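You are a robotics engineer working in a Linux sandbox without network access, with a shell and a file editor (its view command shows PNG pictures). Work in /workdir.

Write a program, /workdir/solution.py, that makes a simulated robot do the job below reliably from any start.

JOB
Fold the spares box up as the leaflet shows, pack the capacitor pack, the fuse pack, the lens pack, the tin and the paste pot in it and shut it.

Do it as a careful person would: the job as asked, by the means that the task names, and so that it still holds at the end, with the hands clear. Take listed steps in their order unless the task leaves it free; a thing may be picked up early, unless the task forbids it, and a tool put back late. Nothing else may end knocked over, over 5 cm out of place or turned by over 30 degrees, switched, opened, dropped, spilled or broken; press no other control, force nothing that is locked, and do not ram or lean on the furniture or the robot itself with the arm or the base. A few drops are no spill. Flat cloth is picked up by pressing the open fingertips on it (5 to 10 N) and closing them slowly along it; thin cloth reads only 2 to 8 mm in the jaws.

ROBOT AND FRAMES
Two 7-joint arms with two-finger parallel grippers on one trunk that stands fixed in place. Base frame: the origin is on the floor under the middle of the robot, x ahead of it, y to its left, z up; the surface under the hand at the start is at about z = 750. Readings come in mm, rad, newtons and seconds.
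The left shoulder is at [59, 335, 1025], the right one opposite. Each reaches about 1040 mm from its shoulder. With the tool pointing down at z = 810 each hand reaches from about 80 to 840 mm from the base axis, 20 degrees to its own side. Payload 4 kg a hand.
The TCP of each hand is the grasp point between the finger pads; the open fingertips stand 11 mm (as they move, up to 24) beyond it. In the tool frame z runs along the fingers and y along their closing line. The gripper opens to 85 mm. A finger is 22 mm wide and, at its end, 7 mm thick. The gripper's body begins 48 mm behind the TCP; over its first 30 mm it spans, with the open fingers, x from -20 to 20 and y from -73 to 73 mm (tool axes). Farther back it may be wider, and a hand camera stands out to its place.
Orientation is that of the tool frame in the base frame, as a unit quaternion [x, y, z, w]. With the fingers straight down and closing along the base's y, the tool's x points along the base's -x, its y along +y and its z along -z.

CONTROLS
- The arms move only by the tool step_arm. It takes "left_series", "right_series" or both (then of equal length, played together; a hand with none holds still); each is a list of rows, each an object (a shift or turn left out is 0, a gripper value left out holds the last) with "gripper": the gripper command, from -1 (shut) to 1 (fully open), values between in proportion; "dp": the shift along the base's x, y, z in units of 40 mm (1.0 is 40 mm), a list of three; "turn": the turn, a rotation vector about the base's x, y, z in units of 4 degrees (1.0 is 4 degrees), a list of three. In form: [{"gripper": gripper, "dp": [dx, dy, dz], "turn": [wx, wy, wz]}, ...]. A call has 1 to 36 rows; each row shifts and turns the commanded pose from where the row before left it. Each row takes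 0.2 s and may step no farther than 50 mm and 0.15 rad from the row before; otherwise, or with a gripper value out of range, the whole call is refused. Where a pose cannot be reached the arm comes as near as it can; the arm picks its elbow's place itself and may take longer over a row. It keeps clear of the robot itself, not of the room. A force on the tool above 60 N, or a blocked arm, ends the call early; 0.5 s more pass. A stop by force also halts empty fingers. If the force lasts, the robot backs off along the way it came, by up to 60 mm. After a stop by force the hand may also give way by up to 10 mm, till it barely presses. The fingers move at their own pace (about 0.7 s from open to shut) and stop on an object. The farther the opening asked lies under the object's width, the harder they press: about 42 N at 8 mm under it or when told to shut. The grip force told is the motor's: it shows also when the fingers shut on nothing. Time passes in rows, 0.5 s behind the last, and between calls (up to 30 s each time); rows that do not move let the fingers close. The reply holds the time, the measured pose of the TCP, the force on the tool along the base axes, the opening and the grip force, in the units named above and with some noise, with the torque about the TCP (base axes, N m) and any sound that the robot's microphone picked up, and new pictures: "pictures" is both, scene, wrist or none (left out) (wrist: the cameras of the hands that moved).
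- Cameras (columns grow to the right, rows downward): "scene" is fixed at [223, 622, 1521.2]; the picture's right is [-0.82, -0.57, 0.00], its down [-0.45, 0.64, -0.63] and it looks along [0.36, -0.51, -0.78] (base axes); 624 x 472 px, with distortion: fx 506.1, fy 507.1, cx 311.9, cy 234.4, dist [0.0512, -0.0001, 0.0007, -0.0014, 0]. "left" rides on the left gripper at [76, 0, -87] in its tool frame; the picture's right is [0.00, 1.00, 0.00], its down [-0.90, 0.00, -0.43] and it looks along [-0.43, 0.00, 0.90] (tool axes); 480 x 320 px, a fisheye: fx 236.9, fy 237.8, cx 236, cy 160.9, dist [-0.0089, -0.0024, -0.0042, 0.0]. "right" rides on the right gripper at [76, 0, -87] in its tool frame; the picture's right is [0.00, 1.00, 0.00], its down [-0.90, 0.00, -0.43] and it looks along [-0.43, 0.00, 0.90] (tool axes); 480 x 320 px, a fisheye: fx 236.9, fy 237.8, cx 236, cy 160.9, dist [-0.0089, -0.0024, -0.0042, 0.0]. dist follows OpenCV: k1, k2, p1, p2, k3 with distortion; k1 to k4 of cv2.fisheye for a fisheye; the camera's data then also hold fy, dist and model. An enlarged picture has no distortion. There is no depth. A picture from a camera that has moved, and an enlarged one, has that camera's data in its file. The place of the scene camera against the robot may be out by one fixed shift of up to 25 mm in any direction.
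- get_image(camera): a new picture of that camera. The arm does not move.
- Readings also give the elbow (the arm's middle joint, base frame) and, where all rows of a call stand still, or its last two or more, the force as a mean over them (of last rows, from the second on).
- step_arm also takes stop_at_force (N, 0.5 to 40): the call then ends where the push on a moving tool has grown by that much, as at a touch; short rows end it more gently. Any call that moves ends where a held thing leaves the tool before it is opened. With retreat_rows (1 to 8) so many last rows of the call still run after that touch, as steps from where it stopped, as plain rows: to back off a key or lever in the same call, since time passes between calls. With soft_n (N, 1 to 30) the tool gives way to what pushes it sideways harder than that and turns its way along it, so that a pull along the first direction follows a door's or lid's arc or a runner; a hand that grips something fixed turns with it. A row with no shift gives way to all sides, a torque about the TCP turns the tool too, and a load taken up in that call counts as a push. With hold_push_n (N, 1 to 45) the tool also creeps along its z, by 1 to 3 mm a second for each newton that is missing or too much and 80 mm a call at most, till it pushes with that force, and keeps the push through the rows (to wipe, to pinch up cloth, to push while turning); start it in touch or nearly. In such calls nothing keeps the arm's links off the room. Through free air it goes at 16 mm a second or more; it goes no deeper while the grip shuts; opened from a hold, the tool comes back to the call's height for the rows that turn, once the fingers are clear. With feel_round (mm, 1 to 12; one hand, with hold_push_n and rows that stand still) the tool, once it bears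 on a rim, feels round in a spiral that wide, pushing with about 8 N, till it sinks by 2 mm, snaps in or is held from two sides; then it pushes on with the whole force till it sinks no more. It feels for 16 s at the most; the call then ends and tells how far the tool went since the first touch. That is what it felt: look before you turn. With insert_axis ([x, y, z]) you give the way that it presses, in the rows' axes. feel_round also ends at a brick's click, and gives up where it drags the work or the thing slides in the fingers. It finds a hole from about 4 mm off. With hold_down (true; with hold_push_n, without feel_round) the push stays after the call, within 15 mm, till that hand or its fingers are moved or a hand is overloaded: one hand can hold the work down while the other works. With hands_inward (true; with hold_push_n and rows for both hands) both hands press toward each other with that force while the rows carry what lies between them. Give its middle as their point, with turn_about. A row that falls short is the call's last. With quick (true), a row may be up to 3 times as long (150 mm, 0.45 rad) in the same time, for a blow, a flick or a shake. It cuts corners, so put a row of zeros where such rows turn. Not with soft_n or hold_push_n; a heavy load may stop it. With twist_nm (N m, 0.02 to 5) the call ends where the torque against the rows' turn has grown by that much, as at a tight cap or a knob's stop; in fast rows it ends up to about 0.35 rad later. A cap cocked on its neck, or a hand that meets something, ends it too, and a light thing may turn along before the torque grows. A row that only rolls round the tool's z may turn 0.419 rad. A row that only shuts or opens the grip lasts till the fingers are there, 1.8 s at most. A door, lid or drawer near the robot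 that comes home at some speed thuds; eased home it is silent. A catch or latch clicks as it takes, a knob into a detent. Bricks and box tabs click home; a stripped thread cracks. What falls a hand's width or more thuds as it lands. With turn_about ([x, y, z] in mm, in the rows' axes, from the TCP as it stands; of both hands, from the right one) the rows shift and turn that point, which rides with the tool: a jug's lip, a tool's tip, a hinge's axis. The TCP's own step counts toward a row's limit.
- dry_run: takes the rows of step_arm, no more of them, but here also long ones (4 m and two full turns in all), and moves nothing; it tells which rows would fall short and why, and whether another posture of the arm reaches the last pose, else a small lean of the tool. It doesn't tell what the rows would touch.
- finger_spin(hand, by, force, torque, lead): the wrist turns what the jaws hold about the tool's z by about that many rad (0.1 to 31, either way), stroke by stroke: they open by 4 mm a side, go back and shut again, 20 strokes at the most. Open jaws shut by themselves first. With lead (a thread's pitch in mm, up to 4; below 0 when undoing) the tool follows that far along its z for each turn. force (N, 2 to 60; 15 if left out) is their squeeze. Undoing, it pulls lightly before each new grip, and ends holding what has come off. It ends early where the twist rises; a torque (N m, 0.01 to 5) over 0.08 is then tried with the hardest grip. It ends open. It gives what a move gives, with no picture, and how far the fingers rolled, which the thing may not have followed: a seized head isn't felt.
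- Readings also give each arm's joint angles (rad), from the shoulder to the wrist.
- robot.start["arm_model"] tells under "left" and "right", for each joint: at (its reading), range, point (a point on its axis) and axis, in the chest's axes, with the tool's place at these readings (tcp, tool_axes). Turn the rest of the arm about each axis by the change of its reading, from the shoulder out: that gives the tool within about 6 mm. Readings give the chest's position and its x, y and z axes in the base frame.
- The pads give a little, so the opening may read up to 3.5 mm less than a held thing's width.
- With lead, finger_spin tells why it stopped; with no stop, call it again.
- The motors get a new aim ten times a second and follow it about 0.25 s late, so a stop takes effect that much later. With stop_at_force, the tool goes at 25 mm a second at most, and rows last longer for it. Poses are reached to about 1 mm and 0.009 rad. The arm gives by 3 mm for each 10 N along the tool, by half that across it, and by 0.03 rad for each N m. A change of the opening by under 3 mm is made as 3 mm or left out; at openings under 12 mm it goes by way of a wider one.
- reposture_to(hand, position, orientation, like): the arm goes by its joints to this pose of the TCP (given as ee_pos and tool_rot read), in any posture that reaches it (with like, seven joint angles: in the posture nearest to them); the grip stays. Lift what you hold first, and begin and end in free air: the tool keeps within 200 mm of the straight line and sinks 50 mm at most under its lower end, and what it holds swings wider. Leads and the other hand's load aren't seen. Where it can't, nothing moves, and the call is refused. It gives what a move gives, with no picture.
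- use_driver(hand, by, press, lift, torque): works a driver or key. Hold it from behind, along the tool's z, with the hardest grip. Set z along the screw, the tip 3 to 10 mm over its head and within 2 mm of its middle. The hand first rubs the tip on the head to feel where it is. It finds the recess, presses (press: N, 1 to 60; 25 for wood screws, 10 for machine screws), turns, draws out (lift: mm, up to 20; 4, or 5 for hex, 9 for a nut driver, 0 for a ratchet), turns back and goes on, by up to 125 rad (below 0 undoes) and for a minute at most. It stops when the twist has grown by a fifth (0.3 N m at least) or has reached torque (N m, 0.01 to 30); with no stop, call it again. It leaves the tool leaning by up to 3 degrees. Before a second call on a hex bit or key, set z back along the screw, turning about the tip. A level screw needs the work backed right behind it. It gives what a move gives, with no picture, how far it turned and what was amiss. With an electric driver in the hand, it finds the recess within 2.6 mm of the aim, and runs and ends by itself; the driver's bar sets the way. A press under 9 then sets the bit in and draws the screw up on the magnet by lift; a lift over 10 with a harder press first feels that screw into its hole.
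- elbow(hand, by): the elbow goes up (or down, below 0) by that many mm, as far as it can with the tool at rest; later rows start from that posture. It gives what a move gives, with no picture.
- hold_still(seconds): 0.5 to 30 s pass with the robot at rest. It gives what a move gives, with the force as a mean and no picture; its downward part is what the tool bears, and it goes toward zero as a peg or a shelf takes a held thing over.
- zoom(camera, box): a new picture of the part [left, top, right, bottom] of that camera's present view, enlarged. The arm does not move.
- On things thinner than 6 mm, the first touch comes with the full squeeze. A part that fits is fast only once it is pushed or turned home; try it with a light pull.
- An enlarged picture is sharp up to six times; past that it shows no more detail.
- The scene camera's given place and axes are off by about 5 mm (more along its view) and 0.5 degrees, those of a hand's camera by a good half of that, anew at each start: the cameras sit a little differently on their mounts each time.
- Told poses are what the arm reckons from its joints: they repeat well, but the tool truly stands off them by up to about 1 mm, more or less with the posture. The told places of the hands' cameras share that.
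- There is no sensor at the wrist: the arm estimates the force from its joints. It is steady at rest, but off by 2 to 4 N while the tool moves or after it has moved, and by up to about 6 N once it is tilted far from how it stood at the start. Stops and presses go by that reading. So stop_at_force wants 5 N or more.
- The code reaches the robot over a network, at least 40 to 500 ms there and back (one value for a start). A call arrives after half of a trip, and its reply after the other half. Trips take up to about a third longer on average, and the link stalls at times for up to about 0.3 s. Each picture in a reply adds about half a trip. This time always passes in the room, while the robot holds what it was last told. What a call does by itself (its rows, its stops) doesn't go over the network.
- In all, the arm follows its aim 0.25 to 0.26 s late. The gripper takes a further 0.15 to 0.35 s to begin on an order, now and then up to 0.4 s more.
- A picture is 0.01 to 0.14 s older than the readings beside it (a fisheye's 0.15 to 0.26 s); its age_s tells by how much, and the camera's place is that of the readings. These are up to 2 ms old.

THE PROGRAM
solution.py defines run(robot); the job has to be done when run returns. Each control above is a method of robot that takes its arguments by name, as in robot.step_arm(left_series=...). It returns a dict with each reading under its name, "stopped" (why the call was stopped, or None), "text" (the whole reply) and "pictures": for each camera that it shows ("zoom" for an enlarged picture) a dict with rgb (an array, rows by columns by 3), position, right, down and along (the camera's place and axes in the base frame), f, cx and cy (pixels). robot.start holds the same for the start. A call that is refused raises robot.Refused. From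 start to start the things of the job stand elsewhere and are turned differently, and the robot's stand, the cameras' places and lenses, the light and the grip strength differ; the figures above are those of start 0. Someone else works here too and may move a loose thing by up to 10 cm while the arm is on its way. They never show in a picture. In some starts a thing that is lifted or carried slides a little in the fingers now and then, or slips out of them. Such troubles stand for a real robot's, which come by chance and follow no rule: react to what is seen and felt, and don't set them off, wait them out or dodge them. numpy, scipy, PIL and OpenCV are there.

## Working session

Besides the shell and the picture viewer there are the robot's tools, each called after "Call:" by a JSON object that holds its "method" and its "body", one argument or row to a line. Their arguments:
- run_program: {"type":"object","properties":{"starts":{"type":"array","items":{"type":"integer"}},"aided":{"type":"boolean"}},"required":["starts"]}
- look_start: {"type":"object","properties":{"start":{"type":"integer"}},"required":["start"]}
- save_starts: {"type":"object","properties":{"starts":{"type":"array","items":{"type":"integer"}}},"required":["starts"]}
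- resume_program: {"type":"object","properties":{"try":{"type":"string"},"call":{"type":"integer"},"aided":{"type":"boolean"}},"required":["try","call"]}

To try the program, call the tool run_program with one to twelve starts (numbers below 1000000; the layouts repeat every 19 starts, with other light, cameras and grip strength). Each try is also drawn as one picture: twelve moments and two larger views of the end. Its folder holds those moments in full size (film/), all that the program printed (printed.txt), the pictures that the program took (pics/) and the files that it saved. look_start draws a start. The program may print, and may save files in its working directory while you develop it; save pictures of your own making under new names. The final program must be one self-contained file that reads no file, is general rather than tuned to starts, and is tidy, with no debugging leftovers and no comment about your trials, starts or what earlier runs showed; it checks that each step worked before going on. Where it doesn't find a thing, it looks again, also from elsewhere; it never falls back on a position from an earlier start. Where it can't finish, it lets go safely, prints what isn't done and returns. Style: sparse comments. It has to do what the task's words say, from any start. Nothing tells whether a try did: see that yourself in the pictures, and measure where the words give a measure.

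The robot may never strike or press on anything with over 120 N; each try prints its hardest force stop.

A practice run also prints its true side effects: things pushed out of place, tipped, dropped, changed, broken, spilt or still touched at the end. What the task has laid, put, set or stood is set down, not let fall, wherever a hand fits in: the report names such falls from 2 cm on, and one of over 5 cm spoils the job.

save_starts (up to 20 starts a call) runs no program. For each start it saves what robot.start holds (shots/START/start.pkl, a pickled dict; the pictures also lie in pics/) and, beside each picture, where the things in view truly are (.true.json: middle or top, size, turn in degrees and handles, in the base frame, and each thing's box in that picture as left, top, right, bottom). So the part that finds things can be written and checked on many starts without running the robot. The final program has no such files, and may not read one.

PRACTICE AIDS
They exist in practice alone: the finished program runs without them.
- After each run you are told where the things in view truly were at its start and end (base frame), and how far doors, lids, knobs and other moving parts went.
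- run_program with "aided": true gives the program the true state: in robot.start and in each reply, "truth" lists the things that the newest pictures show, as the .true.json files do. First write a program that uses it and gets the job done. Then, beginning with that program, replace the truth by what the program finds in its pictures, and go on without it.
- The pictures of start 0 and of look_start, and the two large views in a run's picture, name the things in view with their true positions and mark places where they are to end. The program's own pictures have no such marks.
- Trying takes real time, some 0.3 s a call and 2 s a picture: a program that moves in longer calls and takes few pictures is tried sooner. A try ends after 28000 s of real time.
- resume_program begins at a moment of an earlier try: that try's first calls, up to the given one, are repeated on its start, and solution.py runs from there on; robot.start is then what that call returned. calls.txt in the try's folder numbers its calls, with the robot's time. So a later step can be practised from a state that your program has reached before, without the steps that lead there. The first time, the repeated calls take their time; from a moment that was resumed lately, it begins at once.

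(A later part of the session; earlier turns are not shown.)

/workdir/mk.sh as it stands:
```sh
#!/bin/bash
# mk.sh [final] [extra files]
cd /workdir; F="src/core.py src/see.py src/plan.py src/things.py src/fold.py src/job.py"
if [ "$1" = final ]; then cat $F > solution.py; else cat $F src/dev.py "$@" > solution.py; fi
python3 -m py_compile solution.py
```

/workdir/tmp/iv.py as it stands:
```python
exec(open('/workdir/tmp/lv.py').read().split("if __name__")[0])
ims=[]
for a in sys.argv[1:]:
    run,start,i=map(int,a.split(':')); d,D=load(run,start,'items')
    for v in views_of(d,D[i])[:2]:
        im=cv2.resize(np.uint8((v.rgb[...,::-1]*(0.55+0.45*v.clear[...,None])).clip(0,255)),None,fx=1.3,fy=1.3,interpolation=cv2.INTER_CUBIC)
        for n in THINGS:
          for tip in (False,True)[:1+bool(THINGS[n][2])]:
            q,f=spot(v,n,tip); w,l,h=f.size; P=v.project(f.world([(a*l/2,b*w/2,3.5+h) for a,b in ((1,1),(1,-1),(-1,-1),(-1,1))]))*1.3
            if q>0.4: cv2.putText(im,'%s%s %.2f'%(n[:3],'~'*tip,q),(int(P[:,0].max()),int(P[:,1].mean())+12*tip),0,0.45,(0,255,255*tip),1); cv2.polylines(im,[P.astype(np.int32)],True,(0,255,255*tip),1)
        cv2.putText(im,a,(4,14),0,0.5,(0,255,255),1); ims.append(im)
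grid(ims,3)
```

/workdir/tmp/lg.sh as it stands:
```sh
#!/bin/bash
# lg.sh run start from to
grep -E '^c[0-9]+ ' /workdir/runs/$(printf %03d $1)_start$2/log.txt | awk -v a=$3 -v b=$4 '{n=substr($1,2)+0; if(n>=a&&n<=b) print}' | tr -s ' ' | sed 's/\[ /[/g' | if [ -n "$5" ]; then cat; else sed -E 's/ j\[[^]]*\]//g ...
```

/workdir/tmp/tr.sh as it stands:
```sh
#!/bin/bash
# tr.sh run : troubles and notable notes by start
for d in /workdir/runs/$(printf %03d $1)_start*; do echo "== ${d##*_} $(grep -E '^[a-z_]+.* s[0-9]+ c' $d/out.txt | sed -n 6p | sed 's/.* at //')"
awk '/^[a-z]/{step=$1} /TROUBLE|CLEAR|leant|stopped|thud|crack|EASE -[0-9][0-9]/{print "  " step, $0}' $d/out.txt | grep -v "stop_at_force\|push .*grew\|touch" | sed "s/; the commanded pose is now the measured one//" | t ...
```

```bash
cd /workdir; ./mk.sh final; tmp/tr.sh 62; python3 tmp/es.py 62; grep -c "" runs/062_*/printed.txt; grep -h "tip " runs/062_*/out.txt | awk '{printf "%s ", $NF} END {print ""}'
```

```text
== start134 [476.  91.] -20
== start136 [462. 116.] -15
== start138 [436. 163.] -11
 pack['lens TROUBLE c365: the lens pack is not in its place
 pack['lens TROUBLE c474: the lens pack is not where it was seen
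== start141 [480. 161.] -40
 tipping[<<run_path>.Job EASE -14 right at 1 of 2 tipping 1698
 tipping[<<run_path>.Job EASE -23 right at 0 of 1 tipping 1698
 pack['capacitor TROUBLE c317: the capacitor pack is not in its place
 pack['capacitor TROUBLE c358: the capacitor pack is not to be seen
 pack['capacitor TROUBLE c396: the capacitor pack is not to be seen
 pack['capacitor TROUBLE c434: the capacitor pack is not to be seen
== start143 [500. 119.] -15
== start145 [450. 143.] -39
 shut_lid EASE -21 right at 0 of 1 shut_lid 1329
 shut_lid EASE -24 right at 0 of 1 shut_lid 1331
 shut_lid EASE -23 right at 1 of 4 shut_lid 1338
 shut_lid TROUBLE c438: the lid did not stay shut
 shut_lid EASE -15 right at 0 of 1 shut_lid 1329
 shut_lid EASE -21 right at 0 of 1 shut_lid 1331
 shut_lid EASE -19 right at 1 of 4 shut_lid 1338
 shut_lid TROUBLE c479: the lid did not stay shut
== start147 [476.  91.] -20
 fold_tuck[('wing', TROUBLE c273: it did not stay folded
== start148 [443. 143.] -16
== start150 [476.  91.] -20
== start151 [475.  90.] -20
 fold_tuck['flap'] TROUBLE c310: it did not stay folded
 pack['capacitor TROUBLE c387: the capacitor pack is not in its place
 pack['capacitor TROUBLE c428: the capacitor pack is not to be seen
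 pack['capacitor TROUBLE c468: the capacitor pack is not to be seen
 pack['capacitor TROUBLE c506: the capacitor pack is not to be seen
fold_ear[1, -1] 10 med [ 76.4 -41.8   8.4  -0.5  -0.6  -0.2] sd [0.8 1.3 0.2 1.2 0.4 0.5]
     062_start151 [ 75.9 -40.9   8.4  -1.   -0.7   2.4]
     062_start150 [ 76.3 -39.4   9.4   0.1  -1.8   0. ]
     062_start147 [ 75.7 -43.5   8.3  -1.7  -0.5   0. ]
     062_start134 [ 76.3 -42.5   9.2   0.6   0.9  -0.6]
fold_ear[-1, -1] 10 med [-76.8 -41.3   8.3   0.8  -1.1   0.5] sd [0.4 0.7 0.4 1.  1.1 0.8]
     062_start143 [-76.8 -41.3   9.8   0.5   0.3  -2.2]
     062_start148 [-76.6 -42.7   7.8   2.6  -2.1   2.4]
     062_start134 [-76.8 -42.    8.5   1.9   0.5  -0.4]
     062_start136 [-77.1 -40.9   7.   -0.6  -1.1   0.7]
fold_ear[-1, 1] 10 med [-76.6  41.3   9.3   1.1   1.3   0.2] sd [0.3 0.1 1.1 0.6 1.  1.9]
     062_start151 [-76.9  41.5   8.4   1.5  -0.3   4.7]
     062_start136 [-75.6  41.3   8.6   1.    1.8  -2.6]
     062_start143 [-76.5  40.4   8.3   1.    3.9  -1.1]
     062_start147 [-76.5  41.4   9.2  -0.8   1.2  -1.1]
fold_ear[1, 1] 10 med [76.4 41.1  9.4 -0.3  0.6  0.2] sd [0.6 0.4 0.7 0.9 1.9 1.3]
     062_start151 [76.5 41.4  7.8  1.1 -1.1  3.8]
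     062_start148 [76.3 42.  10.   0.3  2.8  0.2]
     062_start138 [77.7 41.4  9.7 -0.4  2.6  0.6]
     062_start141 [77.1 41.   9.3 -2.1 -0.7  0.3]
fold_tuck[('wing', -1)] 11 med [-84.7 213.5  11.7  -0.8  -0.4   3.6] sd [0.7 0.3 0.9 0.4 0.9 1.6]
     062_start147 [-84.7 213.4  11.1  -0.4   2.1  -0.9]
     062_start148 [-84.3 214.1  14.   -0.8  -1.3   4. ]
     062_start150 [-85.2 212.5  10.7  -0.9   1.9   4.7]
     062_start143 [-83.9 212.   12.1  -0.3  -2.5   2.4]
fold_tuck[('wing', 1)] 10 med [ 85.7 214.2  13.2   1.   -0.6   4.3] sd [0.7 0.7 0.7 1.  1.5 1.6]
     062_start136 [ 86.  213.2  12.4   3.8   0.6   1.2]
     062_start143 [ 85.4 214.5  13.7   0.2  -1.8   1.9]
     062_start138 [ 85.  214.2  12.8   3.    1.3   4.3]
     062_start150 [ 85.9 214.3  13.7   0.7   1.2   5.3]
runs/062_start134/printed.txt:0
runs/062_start136/printed.txt:0
runs/062_start138/printed.txt:0
runs/062_start141/printed.txt:1
runs/062_start143/printed.txt:0
runs/062_start145/printed.txt:1
runs/062_start147/printed.txt:0
runs/062_start148/printed.txt:0
runs/062_start150/printed.txt:0
runs/062_start151/printed.txt:1
47 67 41 -18 -26 -16 41 1 46 -3 -22 -13 -21 56 60 71 76 52 65 71 56 -27 -13 -22 -16 -55 -22 68 39 76 
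```

```bash
cd /workdir; sed -n '/^shut_lid/,$p' runs/062_start145/out.txt | cut -c1-200 | head -40; tmp/lg.sh 62 145 416 438 j | cut -c1-220
```

```text
shut_lid s22 c416 t722 at [457. 142.] -40
   #38 c420 rl q0.93 mv [-1.5 -4.3] -0.5 err [ 0.5 -3.6] 0.1 iw 100/95 (0.2s)
  EASE -21 right at 0 of 1 shut_lid 1329
  EASE -24 right at 0 of 1 shut_lid 1331
  EASE -23 right at 1 of 4 shut_lid 1338
   #39 c438 lr q0.80,0.93 mv [0.9 8.2] -0.2 err [ 0.9 -0.3] -0.0 wt 80/86 iw 100/93 bw 86/86 l 78/79 f 86/88 (0.6s)
  TROUBLE c438: the lid did not stay shut
  ELBOW c454 right 75->58
   #40 c457 lrl q0.94,0.94,0.94 mv [ 0.5 -1. ] 0.1 err [ 1.3 -1.3] -0.1 wt 80/86 (2.5s)
shut_lid s22 c457 t791 at [459. 145.] -40
   #41 c461 rl q0.94 mv [-0.5  1.5] -0.1 err [1.  0.1] -0.1 wt 80/86 iw 100/93 (0.2s)
  EASE -15 right at 0 of 1 shut_lid 1329
  EASE -21 right at 0 of 1 shut_lid 1331
  EASE -19 right at 1 of 4 shut_lid 1338
   #42 c479 lr q0.36,0.77 mv [1.  6.2] -0.6 err [0.9 0.8] -0.3 wt 80/86 iw 100/93 l 56/61 f 86/32 (0.6s)
  TROUBLE c479: the lid did not stay shut
  ELBOW c486 right 69->47
   #43 c498 lrl q0.69,0.68,0.69 mv [ 0.2 24.2] 0.2 err [ 1.1 25.1] -0.1 wt 80/86 bw 82/50 f 86/32 (2.5s)
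shut_lid s22 c498 t862 at [480. 169.] -40
   #44 c502 rl q0.94 mv [ -1.3 -24.4] -0.3 err [0.  0.7] -0.4 wt 80/86 iw 100/93 f 86/32 (0.2s)
  EASE -0 right at 0 of 1 shut_lid 1331
   #45 c520 lr q0.72,0.87 mv [0.1 1.5] 0.2 err [0.7 7.2] -0.5 wt 80/86 iw 100/93 bw 73 l 26/54 f 86/37 w- 92/84 w+ 92/84 (0.5s)
  TROUBLE c520: the lid did not stay shut
  ELBOW c528 right 70->47
   #46 c540 lrl q0.87,0.87,0.87 mv [ 0.4 -8.6] 0.3 err [ 0.6 -1.5] -0.2 wt 80/86 bw 73/52 l 26/54 f 86/37 w- 92/84 w+ 92/84 (2.6s)
shut_lid s22 c540 t938 at [459. 145.] -40
   #47 c544 rl q0.90 mv [-0.4  3.7] -0.2 err [0.4 2.4] -0.2 wt 80/86 iw 100/93 l 26/54 f 86/37 (0.3s)
  EASE 2 right at 0 of 1 shut_lid 1329
  EASE -11 right at 0 of 1 shut_lid 1331
  EASE -8 right at 1 of 4 shut_lid 1338
   #48 c562 lr q0.72,0.86 mv [-0.1 -0.6] 0.1 err [0.7 7.7] -0.4 wt 80/86 iw 100/93 l 27/54 f 86/36 w- 92/84 w+ 92/84 (0.5s)
  TROUBLE c562: the lid did not stay shut
c416 t721.6 [0.5 259.7 190.3] w0.0 F[1.7 -0.4 1.5] j[-8 39 -14 67 9 75 35] | [-1. -35.9 119.8] w84.8 F[0.3 1.3 -1.3] j[46 45 -7 70 5 65 -3]
c417 t728.2 [-0.3 293.3 109.8] w0.0 F[2.2 -4.1 0.1] j[-11 61 2 40 -15 97 -38] | [0.4 -77.8 109.4] w0.0 F[1.3 0.5 -0.4] j[46 27 -4 117 9 7 -7]
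c418 t729.3 [-0.3 293.2 110.1] w0.0 F[2.2 -4.1 0.1] j[-11 61 2 40 -15 97 -37] | [0.3 -77.8 109.3] w0.0 F[1.2 0.5 -0.3] j[46 27 -4 117 9 7 -7]
c419 t729.3 [-0.3 293.2 110.1] w0.0 F[2.2 -4.1 0.1] j[-11 61 2 40 -15 97 -37] | [0.3 -77.8 109.3] w0.0 F[1.2 0.5 -0.3] j[46 27 -4 117 9 7 -7]
c420 t729.3 [-0.3 293.2 110.1] w0.0 F[2.2 -4.1 0.1] j[-11 61 2 40 -15 97 -37] | [0.3 -77.8 109.3] w0.0 F[1.2 0.5 -0.3] j[46 27 -4 117 9 7 -7]
c421 t730.8 [-1.3 297.6 110. ] w0.0 F[2.2 -3.9 -0.1] j[-11 61 2 40 -15 97 -37] | [-0.1 -83. 54.1] w0.0 F[0.6 1.5 0.8] j[50 33 1 122 8 -4 -8]
c422 t732.4 [-1.4 297.5 110.2] w0.0 F[2.1 -3.9 0. ] j[-11 61 2 40 -15 97 -37] | [-0.2 -75. 42.4] w0.0 F[1.1 -2.5 4.2] j[50 35 1 121 8 -6 -8]
c423 t733.8 [-1. 242.5 37.7] w0.0 F[-0.2 -2.8 1.4] j[-8 58 1 60 -16 79 -36] | [-0.2 -75. 42.4] w0.0 F[1. -1.9 4.1] j[50 35 1 121 8 -6 -8]
c424 t737.8 [-0.4 86.1 156.8] w0.0 F[1.2 -0.5 1.3] j[2 36 -1 81 -17 76 -47] | [-0.2 -74.9 42.4] w0.0 F[1. -2. 3.5] j[50 35 1 121 8 -6 -8]
c425 t740.4 [-1. 48.9 86.4] w0.0 F[0.8 -0.5 2. ] j[1 43 -3 87 -22 69 -43] | [-0.3 -74.4 42.9] w0.0 F[1.1 -0.1 4.5] j[50 35 1 121 8 -6 -8]
c426 t742.8 [0.7 65. 53.8] w0.0 F[-1.4 -1.7 12.5] j[0 47 -3 86 -22 66 -40] | [-0.3 -74.4 42.9] w0.0 F[1.3 0.5 3.9] j[50 35 1 121 8 -6 -8]
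c427 t743.8 [0.8 65.4 52.8] w0.0 F[-3.2 -1.1 22.9] j[0 47 -3 86 -22 66 -40] | [-0.2 -74.3 43. ] w0.0 F[1.3 0.7 3.9] j[50 35 1 121 8 -6 -8]
c428 t745.9 [0.9 65.5 52.7] w0.0 F[-3.2 -1.1 22.9] j[0 47 -3 86 -22 66 -40] | [-0.1 -75.4 110.3] w0.0 F[0. 0.4 -1.6] j[45 35 -7 91 6 47 -4]
c429 t751.0 [1.1 69.1 52.2] w0.0 F[-2.9 3.1 20.9] j[0 47 -3 86 -22 66 -40] | [-0.2 -70.1 50.8] w0.0 F[-0.5 -2.7 2.5] j[46 40 -6 93 6 39 -5]
c430 t752.2 [1.1 68.8 52.3] w0.0 F[-2.9 2.7 21.2] j[0 47 -3 86 -22 66 -40] | [-0.3 -81.2 49.7] w0.0 F[2.2 1.1 0.8] j[46 39 -6 96 7 37 -5]
c431 t753.6 [1.3 69.4 52.1] w0.0 F[-1.6 3.3 20.3] j[0 47 -3 86 -22 66 -40] | [-0.4 -59.2 81. ] w0.0 F[0.4 -10.6 2.9] j[46 39 -7 89 6 46 -5]
c432 t755.2 [1.4 70.2 52.7] w0.0 F[-0.8 -1.1 3.6] j[0 47 -3 86 -22 66 -40] | [-0.2 -59.9 79.4] w0.0 F[-0. -2.6 1.5] j[45 39 -7 89 6 44 -5]
c433 t758.8 [1.6 70.7 52.6] w0.0 F[-0.1 -0.2 4. ] j[0 47 -3 86 -22 66 -40] | [-0.2 -59.4 79.4] w0.0 F[-0.2 -1.8 1.2] j[45 39 -7 89 6 44 -5]
c434 t760.4 [-0.4 149.7 139.4] w0.0 F[0.8 -0.1 -0.5] j[13 32 8 88 -5 60 -54] | [-0.1 -58.7 79.3] w0.0 F[-0.6 0.9 2. ] j[45 39 -7 90 6 44 -5]
c435 t761.6 [0.4 150.1 139.1] w0.0 F[-0. -0.3 0.4] j[14 32 8 88 -5 60 -54] | [0.1 -59.5 138.4] w0.0 F[0.5 -0.4 -1.5] j[46 40 -7 75 5 66 -4]
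c436 t762.7 [0.3 150.1 139.2] w0.0 F[-0. -0.4 0.4] j[14 32 8 88 -5 60 -54] | [-0.2 -59.6 138.9] w0.0 F[0.2 -0.4 -0.8] j[46 40 -7 74 5 66 -4]
c437 t762.7 [0.3 150.1 139.2] w0.0 F[-0. -0.4 0.4] j[14 32 8 88 -5 60 -54] | [-0.2 -59.6 138.9] w0.0 F[0.2 -0.4 -0.8] j[46 40 -7 74 5 66 -4]
c438 t762.7 [0.3 150.1 139.2] w0.0 F[-0. -0.4 0.4] j[14 32 8 88 -5 60 -54] | [-0.2 -59.6 138.9] w0.0 F[0.2 -0.4 -0.8] j[46 40 -7 74 5 66 -4]
```

```bash
cd /workdir; for s in 141 151 138; do echo == $s; sed -n '/^pack/,$p' runs/062_start$s/out.txt | grep -v "^   #" | cut -c1-170 | head -$([ $s = 138 ] && echo 42 || echo 12); done
```

```text
== 141
pack['capacitor pack'] s16 c291 t571 at [485. 161.] -40
   i4 c298 cap 0.75 -1,-0 | fus 0.73 -1,4 | fus~ 0.42 -16,2 | len 0.84 -0,1 | tin 1.02 -1,1 | pas 0.74 -2,1
   i5 c301 cap 0.56 -1,3 | fus 0.66 -0,4 | len 0.82 0,2 | tin 1.00 -0,2 | pas 0.77 0,3
   i6 c304 cap 0.47 0,4 | fus 0.63 1,5 | len 0.81 -0,4 | tin 0.13  | pas 0.40 -2,0
  EASE -2 right at 0 of 1 carry_in 1454
   i7 c317 cap 0.39 0,1 | fus 0.28  | len 0.33 22,33 | tin 0.27  | pas 0.73 2,3
  TROUBLE c317: the capacitor pack is not in its place
pack['capacitor pack'] s16 c336 t655 at [483. 161.] -40
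   i8 c343 cap 0.00  | fus 0.73 -1,4 | len 0.84 -1,1 | tin 1.01 -1,1 | pas 0.75 -1,1
  ELBOW c348 right 81->66
   i9 c350 cap 0.00  | fus 0.69 0,3 | len 0.85 -0,-1 | tin 0.93 -1,-1 | pas 0.77 -1,3
  ELBOW c352 right 69->46
== 151
pack['capacitor pack'] s16 c361 t667 at [480.  89.] -20
   i4 c368 cap 0.51 1,-4 | fus 0.74 -0,-2 | len 0.79 1,-3 | tin 0.98 1,0 | pas 0.85 -0,0
   i5 c371 cap 0.51 0,-1 | fus 0.71 -1,-8 | len 0.76 1,-3 | tin 0.99 2,0 | pas 0.83 1,-1
   i6 c374 cap 0.48 -2,-1 | fus 0.68 0,-10 | len 0.76 2,-3 | tin 0.15  | pas 0.33 -22,13
   i7 c387 cap 0.34 -1,0 | fus 0.26  | len 0.00  | tin 0.05  | pas 0.02 
  TROUBLE c387: the capacitor pack is not in its place
pack['capacitor pack'] s16 c407 t748 at [479.  91.] -20
   i8 c414 cap 0.00  | fus 0.74 -0,-3 | len 0.78 3,-3 | tin 0.99 1,-0 | pas 0.85 -0,-0
   i9 c421 cap 0.33 -2,-0 | fus 0.31 63,446 | len 0.00  | tin 0.07  | pas 0.19 
   i10 c428 cap 0.00  | fus 0.73 1,-1 | len 0.60 1,-0 | tin 0.97 2,-0 | pas 0.81 -0,-1
  TROUBLE c428: the capacitor pack is not to be seen
  ELBOW c439 right 68->50
== 138
pack['capacitor pack'] s16 c299 t513 at [440. 163.] -12
   i4 c306 cap 0.29  | cap~ 0.69 1,1 | fus 0.74 2,-1 | len 0.64 0,-0 | tin 1.01 -0,0 | pas 0.80 -1,1 | pas~ 0.35 -13,11
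   i5 c309 cap 0.28  | cap~ 0.67 2,2 | fus 0.75 3,-5 | len 0.70 1,-2 | tin 0.98 1,0 | pas 0.84 -0,1
   i6 c312 cap 0.25  | cap~ 0.61 7,10 | fus 0.73 3,-6 | len 0.67 2,-1 | tin 0.06  | pas 0.81 0,-0
   i7 c325 cap 0.31 -22,3 | cap~ 0.63 1,2 | fus 0.27  | len 0.00  | tin 0.32 -183,148 | pas 0.01 
pack['fuse pack'] s17 c325 t553 at [441. 164.] -11
   i8 c329 cap 0.00  | fus 0.65 -1,-2 | len 0.70 -2,-0 | tin 0.95 0,0 | pas 0.89 -1,-1
   i9 c332 cap 0.00  | fus 0.67 -2,-3 | fus~ 0.35 6,9 | len 0.70 -3,0 | tin 0.95 1,1 | pas 0.93 -0,-0
   i10 c345 cap 0.30 21,-4 | fus 0.65 -1,0 | len 0.00  | tin 0.05  | pas 0.02 
pack['lens pack'] s18 c345 t585 at [441. 165.] -11
   i11 c349 cap 0.00  | fus 0.12  | len 0.62 -0,-1 | tin 0.42 -4,3 | pas 0.86 -0,0
   i12 c352 cap 0.00  | fus 0.10  | len 0.59 -2,-2 | len~ 0.35 6,9 | tin 0.72 1,2 | pas 0.86 -0,1
   i13 c365 cap 0.31 20,-4 | fus 0.64 -2,-1 | len 0.44 -0,-1 | tin 0.07  | pas 0.02 
  TROUBLE c365: the lens pack is not in its place
pack['lens pack'] s18 c383 t642 at [441. 163.] -11
   i14 c390 cap 0.00  | fus 0.00  | len 0.00  | tin 1.00 0,1 | pas 0.81 -1,0
  ELBOW c395 right 82->67
   i15 c397 cap 0.14  | fus 0.70 -2,1 | len 0.60 -1,1 | tin 0.59 -1,2 | pas 0.14 
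   i16 c401 cap 0.17  | fus 0.62 -1,3 | len 0.45 0,0 | tin -0.00  | pas 0.02 
   i17 c408 cap 0.00  | fus 0.00  | len 0.00  | tin 1.01 -1,1 | pas 0.78 -0,1
   i18 c415 cap 0.19  | fus 0.69 -2,1 | len 0.60 -2,-0 | tin 0.57 -1,3 | pas 0.08 
   i19 c419 cap 0.17  | fus 0.61 -1,2 | len 0.43 0,-1 | tin 0.03  | pas 0.00 
  ELBOW c421 right 73->47
   i20 c427 cap 0.00  | fus 0.00  | len 0.00  | tin 1.01 0,1 | pas 0.79 -1,0
  ELBOW c432 right 75->60
   i21 c434 cap 0.17  | fus 0.69 -2,2 | len 0.59 -2,-1 | tin 0.43 -2,2 | pas 0.10 
   i22 c438 cap 0.16  | fus 0.60 -2,2 | len 0.43 -0,-1 | tin 0.02  | pas 0.01 
  ELBOW c440 right 74->48
   i23 c446 cap 0.00  | fus 0.00  | len 0.00  | tin 1.00 -1,-0 | pas 0.79 -0,0
   i24 c453 cap 0.15  | fus 0.68 -3,-0 | len 0.62 -1,-0 | tin 0.59 0,3 | pas 0.11 
   i25 c457 cap 0.16  | fus 0.62 -1,4 | len 0.41 -1,-1 | tin 0.01  | pas 0.02 
   i26 c464 cap 0.00  | fus 0.00  | len 0.00  | tin 1.01 -1,1 | pas 0.77 -2,0
   i27 c470 cap 0.14  | fus 0.69 -1,2 | len 0.60 -1,0 | tin 0.57 -1,3 | pas 0.22 
  ELBOW c472 right 69->53
   i28 c474 cap 0.16  | fus 0.62 -1,4 | len 0.42 -1,1 | tin 0.01  | pas 0.01 
  TROUBLE c474: the lens pack is not where it was seen
  ELBOW c485 right 76->61
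pack['lens pack'] s18 c494 t854 at [441. 163.] -11
   i29 c501 cap 0.00  | fus 0.00  | len 0.00  | tin 1.00 0,-0 | pas 0.81 -1,0
   i30 c508 cap 0.16  | fus 0.69 -2,1 | len 0.60 -1,-0 | tin 0.54 -1,2 | pas 0.07 
   i31 c511 cap 0.17  | fus 0.62 -2,2 | len 0.46 -0,-1 | tin 0.02  | pas 0.01 
pack['tin'] s19 c511 t890 at [441. 163.] -11
```

```bash
cd /workdir; python3 tmp/iv.py 62:151:5 62:151:7 62:141:7 62:138:13 62:138:16 62:145:19; for d in runs/05[157]_* runs/049_* runs/062_*; do awk -v d=${d#runs/} '/^shut_lid/{n++} n==1&&/^   #/{k++; sub(/.* mv/,"mv"); sub(/\] [-0-9.]+ [a-z].*/,"]&"); s=s " | " substr($0,1,46)} END{print d, s}' $d/out.txt; done | sed -E 's/ +/ /g' | cut -c1-130
```

```text
051_start110 | mv [-1.2 0.6]] -0.3 err [-0.7 1.4] 0.0 wt 80 | mv [ 1. -0.5]] -0.2 err [-0.5 0.8] -0.1 wt 8
051_start111 | mv [-0.7 -1.8]] -0.2 err [-0.3 -0.9] 0.2 wt 80 | mv [ 0.5 -5.9]] -0.1 err [-0.3 -7. ] 0.2 wt 80
051_start112 | mv [-2.6 0.2]] -0.1 err [-0.9 0.9] 0.1 wt 80 | mv [ 1.6 -0.1]] -0.1 err [0.1 0.6] 0.3 wt 80/9
051_start113 | mv [-1.6 -0.4]] -0.6 err [-0.3 0.6] -0.0 wt 8 | mv [ 0.7 -0.5]] 0.1 err [-0.2 0.9] 0.3 wt 80/
051_start114 | mv [-1.8 -2.9]] -0.3 err [-0.3 -2.1] -0.0 wt 8 | mv [0.3 6.1]] -0.1 err [-0.7 3.3] 0.2 wt 80/8
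051_start115 | mv [-0.7 -3.1]] -0.0 err [ 0.1 -3.1] -0.0 wt 8 | mv [0.2 4.8]] 0.2 err [-0.2 1.4] 0.5 wt 80/88
051_start116 
051_start118 | mv [-1.1 0.5]] -0.3 err [-0.1 1. ] -0.0 iw 1 | mv [ 0.7 -0.6]] -0.2 err [-0.1 0.7] -0.0 wt 8
051_start121 | mv [-0.9 -3.5]] -0.3 err [-0.7 -2.2] -0.1 wt 8 | mv [1. 3.4]] -0.1 err [-1.1 1.7] -0.0 wt 80/
051_start124 | mv [-1.3 -0.3]] -0.5 err [-0.4 0.2] 0.1 wt 80 | mv [ 0.5 -0.1]] -0.2 err [-0.9 -0.2] -0.1 wt 8
055_start111 | mv [-2.4 -1. ]] -0.6 err [-0.3 -1.3] 0.3 l 7/0 | mv [ 0.5 -4.1]] -0.1 err [-0.5 -5.3] 0.5 iw 10
055_start116 | mv [-3.5 -3.7]] -0.4 err [-0.6 -3. ] -0.2 wt 8 | mv [1.2 3.7]] -0.3 err [-0.4 1.2] -0.1 wt 80/
055_start120 | mv [-0.5 -0.7]] -0.3 err [-0.3 0.6] -0.2 wt 8 | mv [-0. 1.1]] -0.1 err [-0.9 2.2] -0.1 wt 8
055_start121 | mv [-0.9 -3.5]] -0.3 err [-0.9 -2.4] 0.0 wt 80 | mv [1. 3.]] -0.2 err [-0.6 0.4] -0.4 wt 80/90
055_start126 | mv [-2.1 -4. ]] -0.4 err [-0.7 -3. ] -0.1 wt 8 | mv [1.2 3.5]] -0.1 err [0.2 0.6] 0.1 wt 80/91 
055_start127 | mv [-1.7 -0.1]] -0.6 err [0.8 0.3] 0.4 wt 80/9 | mv [ 0.2 -0.6]] -0.5 err [ 0.1 -0.1] -0.4 wt 8
055_start129 | mv [-2. 0.1]] -0.7 err [0.1 1. ] 0.5 wt 80/8 | mv [-0.5 -1.7]] -0.2 err [-0.4 -0.5] 0.3 wt 80
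055_start303 | mv [-1.7 -0.8]] -0.5 err [-0.5 0.3] 0.0 wt 80 | mv [1.3 0.1]] 0.1 err [-0.4 0.7] 0.1 wt 80/86
057_start511 | mv [ 0. -1.3]] 0.2 err [-0.3 0.6] -0.0 wt 80 | mv [-0.2 1. ]] -0.2 err [-0.7 2.2] -0.3 wt 8
049_start100 | mv [-1.4 0.5]] -0.5 err [-0.3 1.6] -0.1 wt 8 | mv [ 1.1 -4.3]] -0.4 err [ 0.5 -0.6] -0.7 wt 8
049_start101 | mv [-0.8 0.5]] -0.3 err [-0.1 0.1] 0.2 wt 80 | mv [0.6 0.1]] 0.1 err [ 0.3 -0.1] 0.5 wt 80/88
049_start102 | mv [-1.3 -0.6]] -0.5 err [-0.4 0.4] -0.1 wt 8 | mv [0.5 0.5]] -0.3 err [-1.2 1. ] -0.2 wt 80/
049_start103 | mv [-0.3 -3. ]] 0.1 err [-0.3 -2.6] 0.3 wt 80/ | mv [0.2 4. ]] -0.5 err [-0.8 1.1] -0.2 wt 80/
049_start104 | mv [-2. -3.1]] -0.6 err [-0.3 -2.4] -0.3 (0. | mv [1.3 3. ]] -0.2 err [0.2 0.9] 0.1 wt 80/85 
049_start105 | mv [-0.8 -3.7]] -0.3 err [-0.4 -2.4] 0.1 wt 80 | mv [0.8 3.9]] -0.3 err [-0.1 1.9] -0.3 wt 80/
049_start106 | mv [-1.4 -0.8]] -0.3 err [0.1 1. ] 0.1 wt 80/9 | mv [ 0.2 -1.1]] -0.1 err [0. 2.] -0.3 wt 80/93
049_start107 | mv [-1.6 -3.2]] -0.4 err [-0.1 -2.2] 0.1 wt 80 | mv [-0.2 4.6]] -0.2 err [-0.6 2.1] -0.3 wt 8
049_start108 | mv [-0.7 -2.7]] -0.4 err [ 0.4 -1.8] 0.2 wt 80 | mv [0. 2.8]] -0.2 err [-0.4 1.1] -0.1 wt 80/
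049_start109 | mv [-1.6 -3.7]] -0.3 err [-0. -2.8] 0.3 wt 80 | mv [0.7 2.4]] 0.0 err [ 0. -0.4] 0.6 wt 80/94
062_start134 | mv [-1. -2.8]] -0.3 err [ 0. -2.3] -0.4 wt 8 | mv [1.4 2.2]] -0.0 err [ 0.6 -0.1] 0.4 wt 80/8
062_start136 | mv [-1.3 -2.9]] -0.6 err [ 0.7 -1.7] -0.1 wt 8 | mv [1. 2.1]] -0.2 err [1.5 0.7] -0.1 wt 80/94
062_start138 | mv [-1.5 0.2]] -0.5 err [-0.5 0.9] -0.1 iw 1 | mv [-0.1 2.9]] -0.2 err [-1.3 3.7] 0.0 iw 10
062_start141 
062_start143 | mv [-0.7 -0.4]] -0.2 err [0.5 0.6] 0.3 wt 80/9 | mv [0.4 4. ]] -0.2 err [-0.2 4.3] 0.3 wt 80/9
062_start145 | mv [-1.5 -4.3]] -0.5 err [ 0.5 -3.6] 0.1 iw 10 | mv [0.9 8.2]] -0.2 err [ 0.9 -0.3] -0.0 wt 80/ | mv [ 0.5 -1. ]] 0
062_start147 | mv [-0.7 -3.5]] -0.0 err [-0.7 -2.6] 0.3 wt 80 | mv [0.3 4.3]] -0.1 err [-1.6 1.8] 0.3 wt 80/9
062_start148 | mv [-0.9 -0.2]] -0.3 err [-0.7 0.6] 0.1 wt 80 | mv [1. 0.1]] -0.2 err [-0.9 0.4] -0.1 wt 80/
062_start150 | mv [-1.4 -3. ]] -0.2 err [-0.3 -2.3] 0.2 wt 80 | mv [0.2 3.4]] -0.1 err [-0.8 0.9] -0.1 wt 80/
062_start151 
```

View /workdir/tmp/a.png

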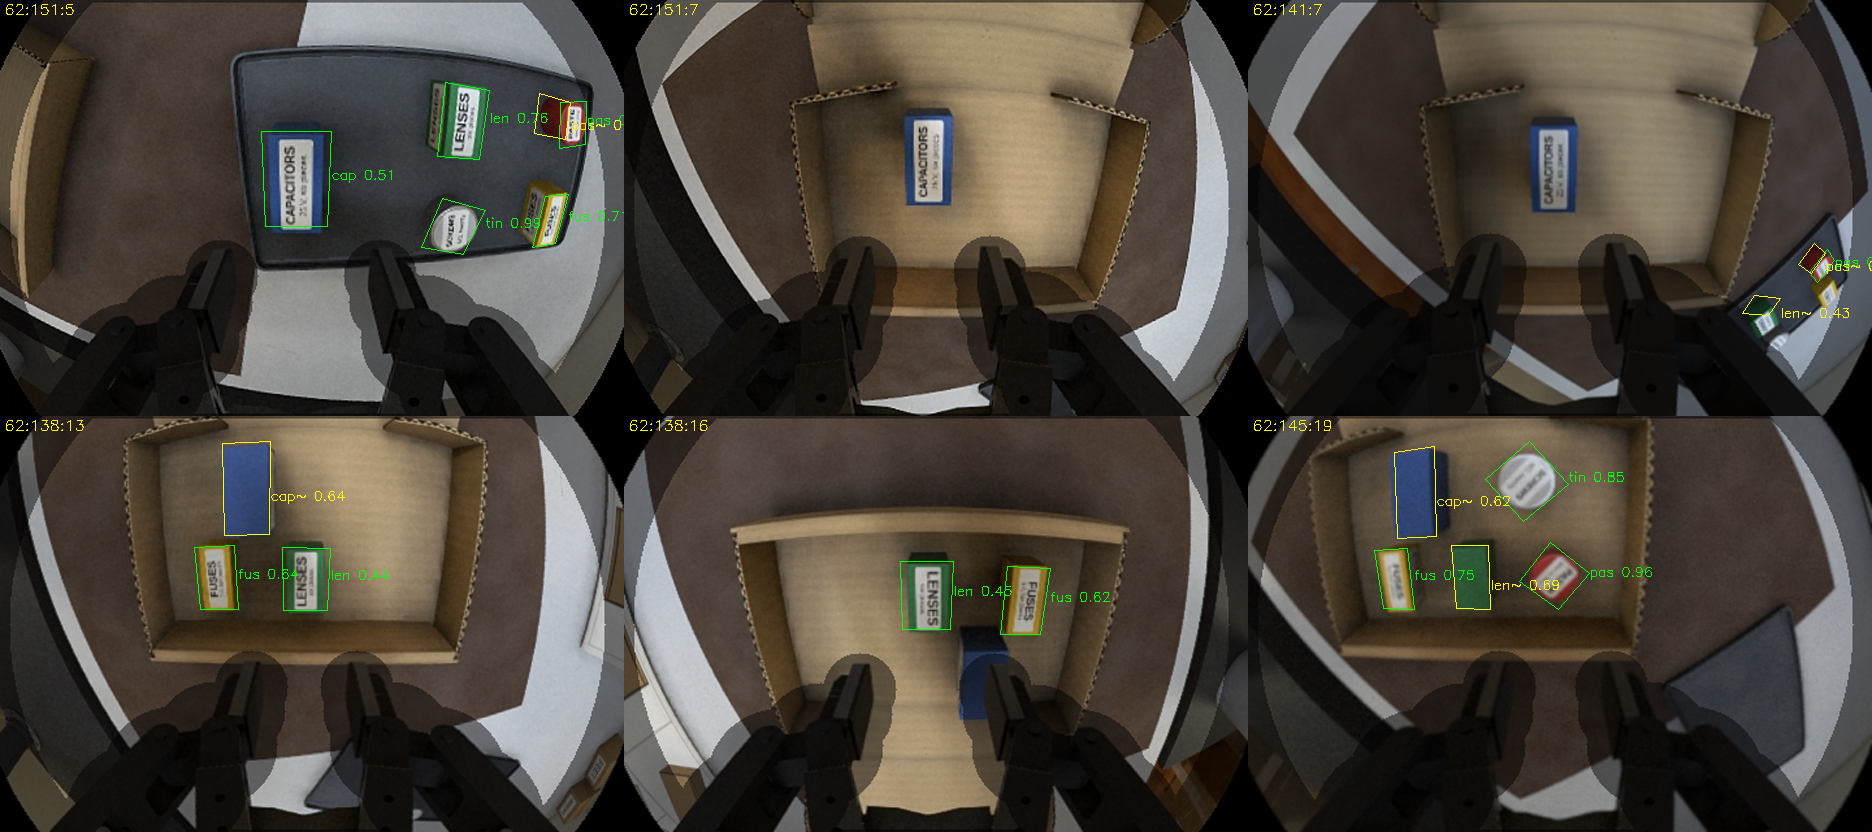

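```bash
cd /workdir; ls; wc -l src/*.py; cat mk.sh
```

```text
__pycache__
exp
mk.sh
pics
runs
shots
solution.py
src
start0
tmp
   347 src/core.py
   237 src/core_old.py
   252 src/core_v2.py
   129 src/dev.py
    43 src/dev_old.py
   249 src/fold.py
   118 src/fold_old.py
   486 src/job.py
   110 src/lib0.py
   102 src/lib1.py
    62 src/ops.py
    57 src/plan.py
   320 src/see.py
   286 src/see_v2.py
    82 src/things.py
  2880 total
#!/bin/bash
# mk.sh [final] [extra files]
cd /workdir; F="src/core.py src/see.py src/plan.py src/things.py src/fold.py src/job.py"
if [ "$1" = final ]; then cat $F > solution.py; else cat $F src/dev.py "$@" > solution.py; fi
python3 -m py_compile solution.py
```

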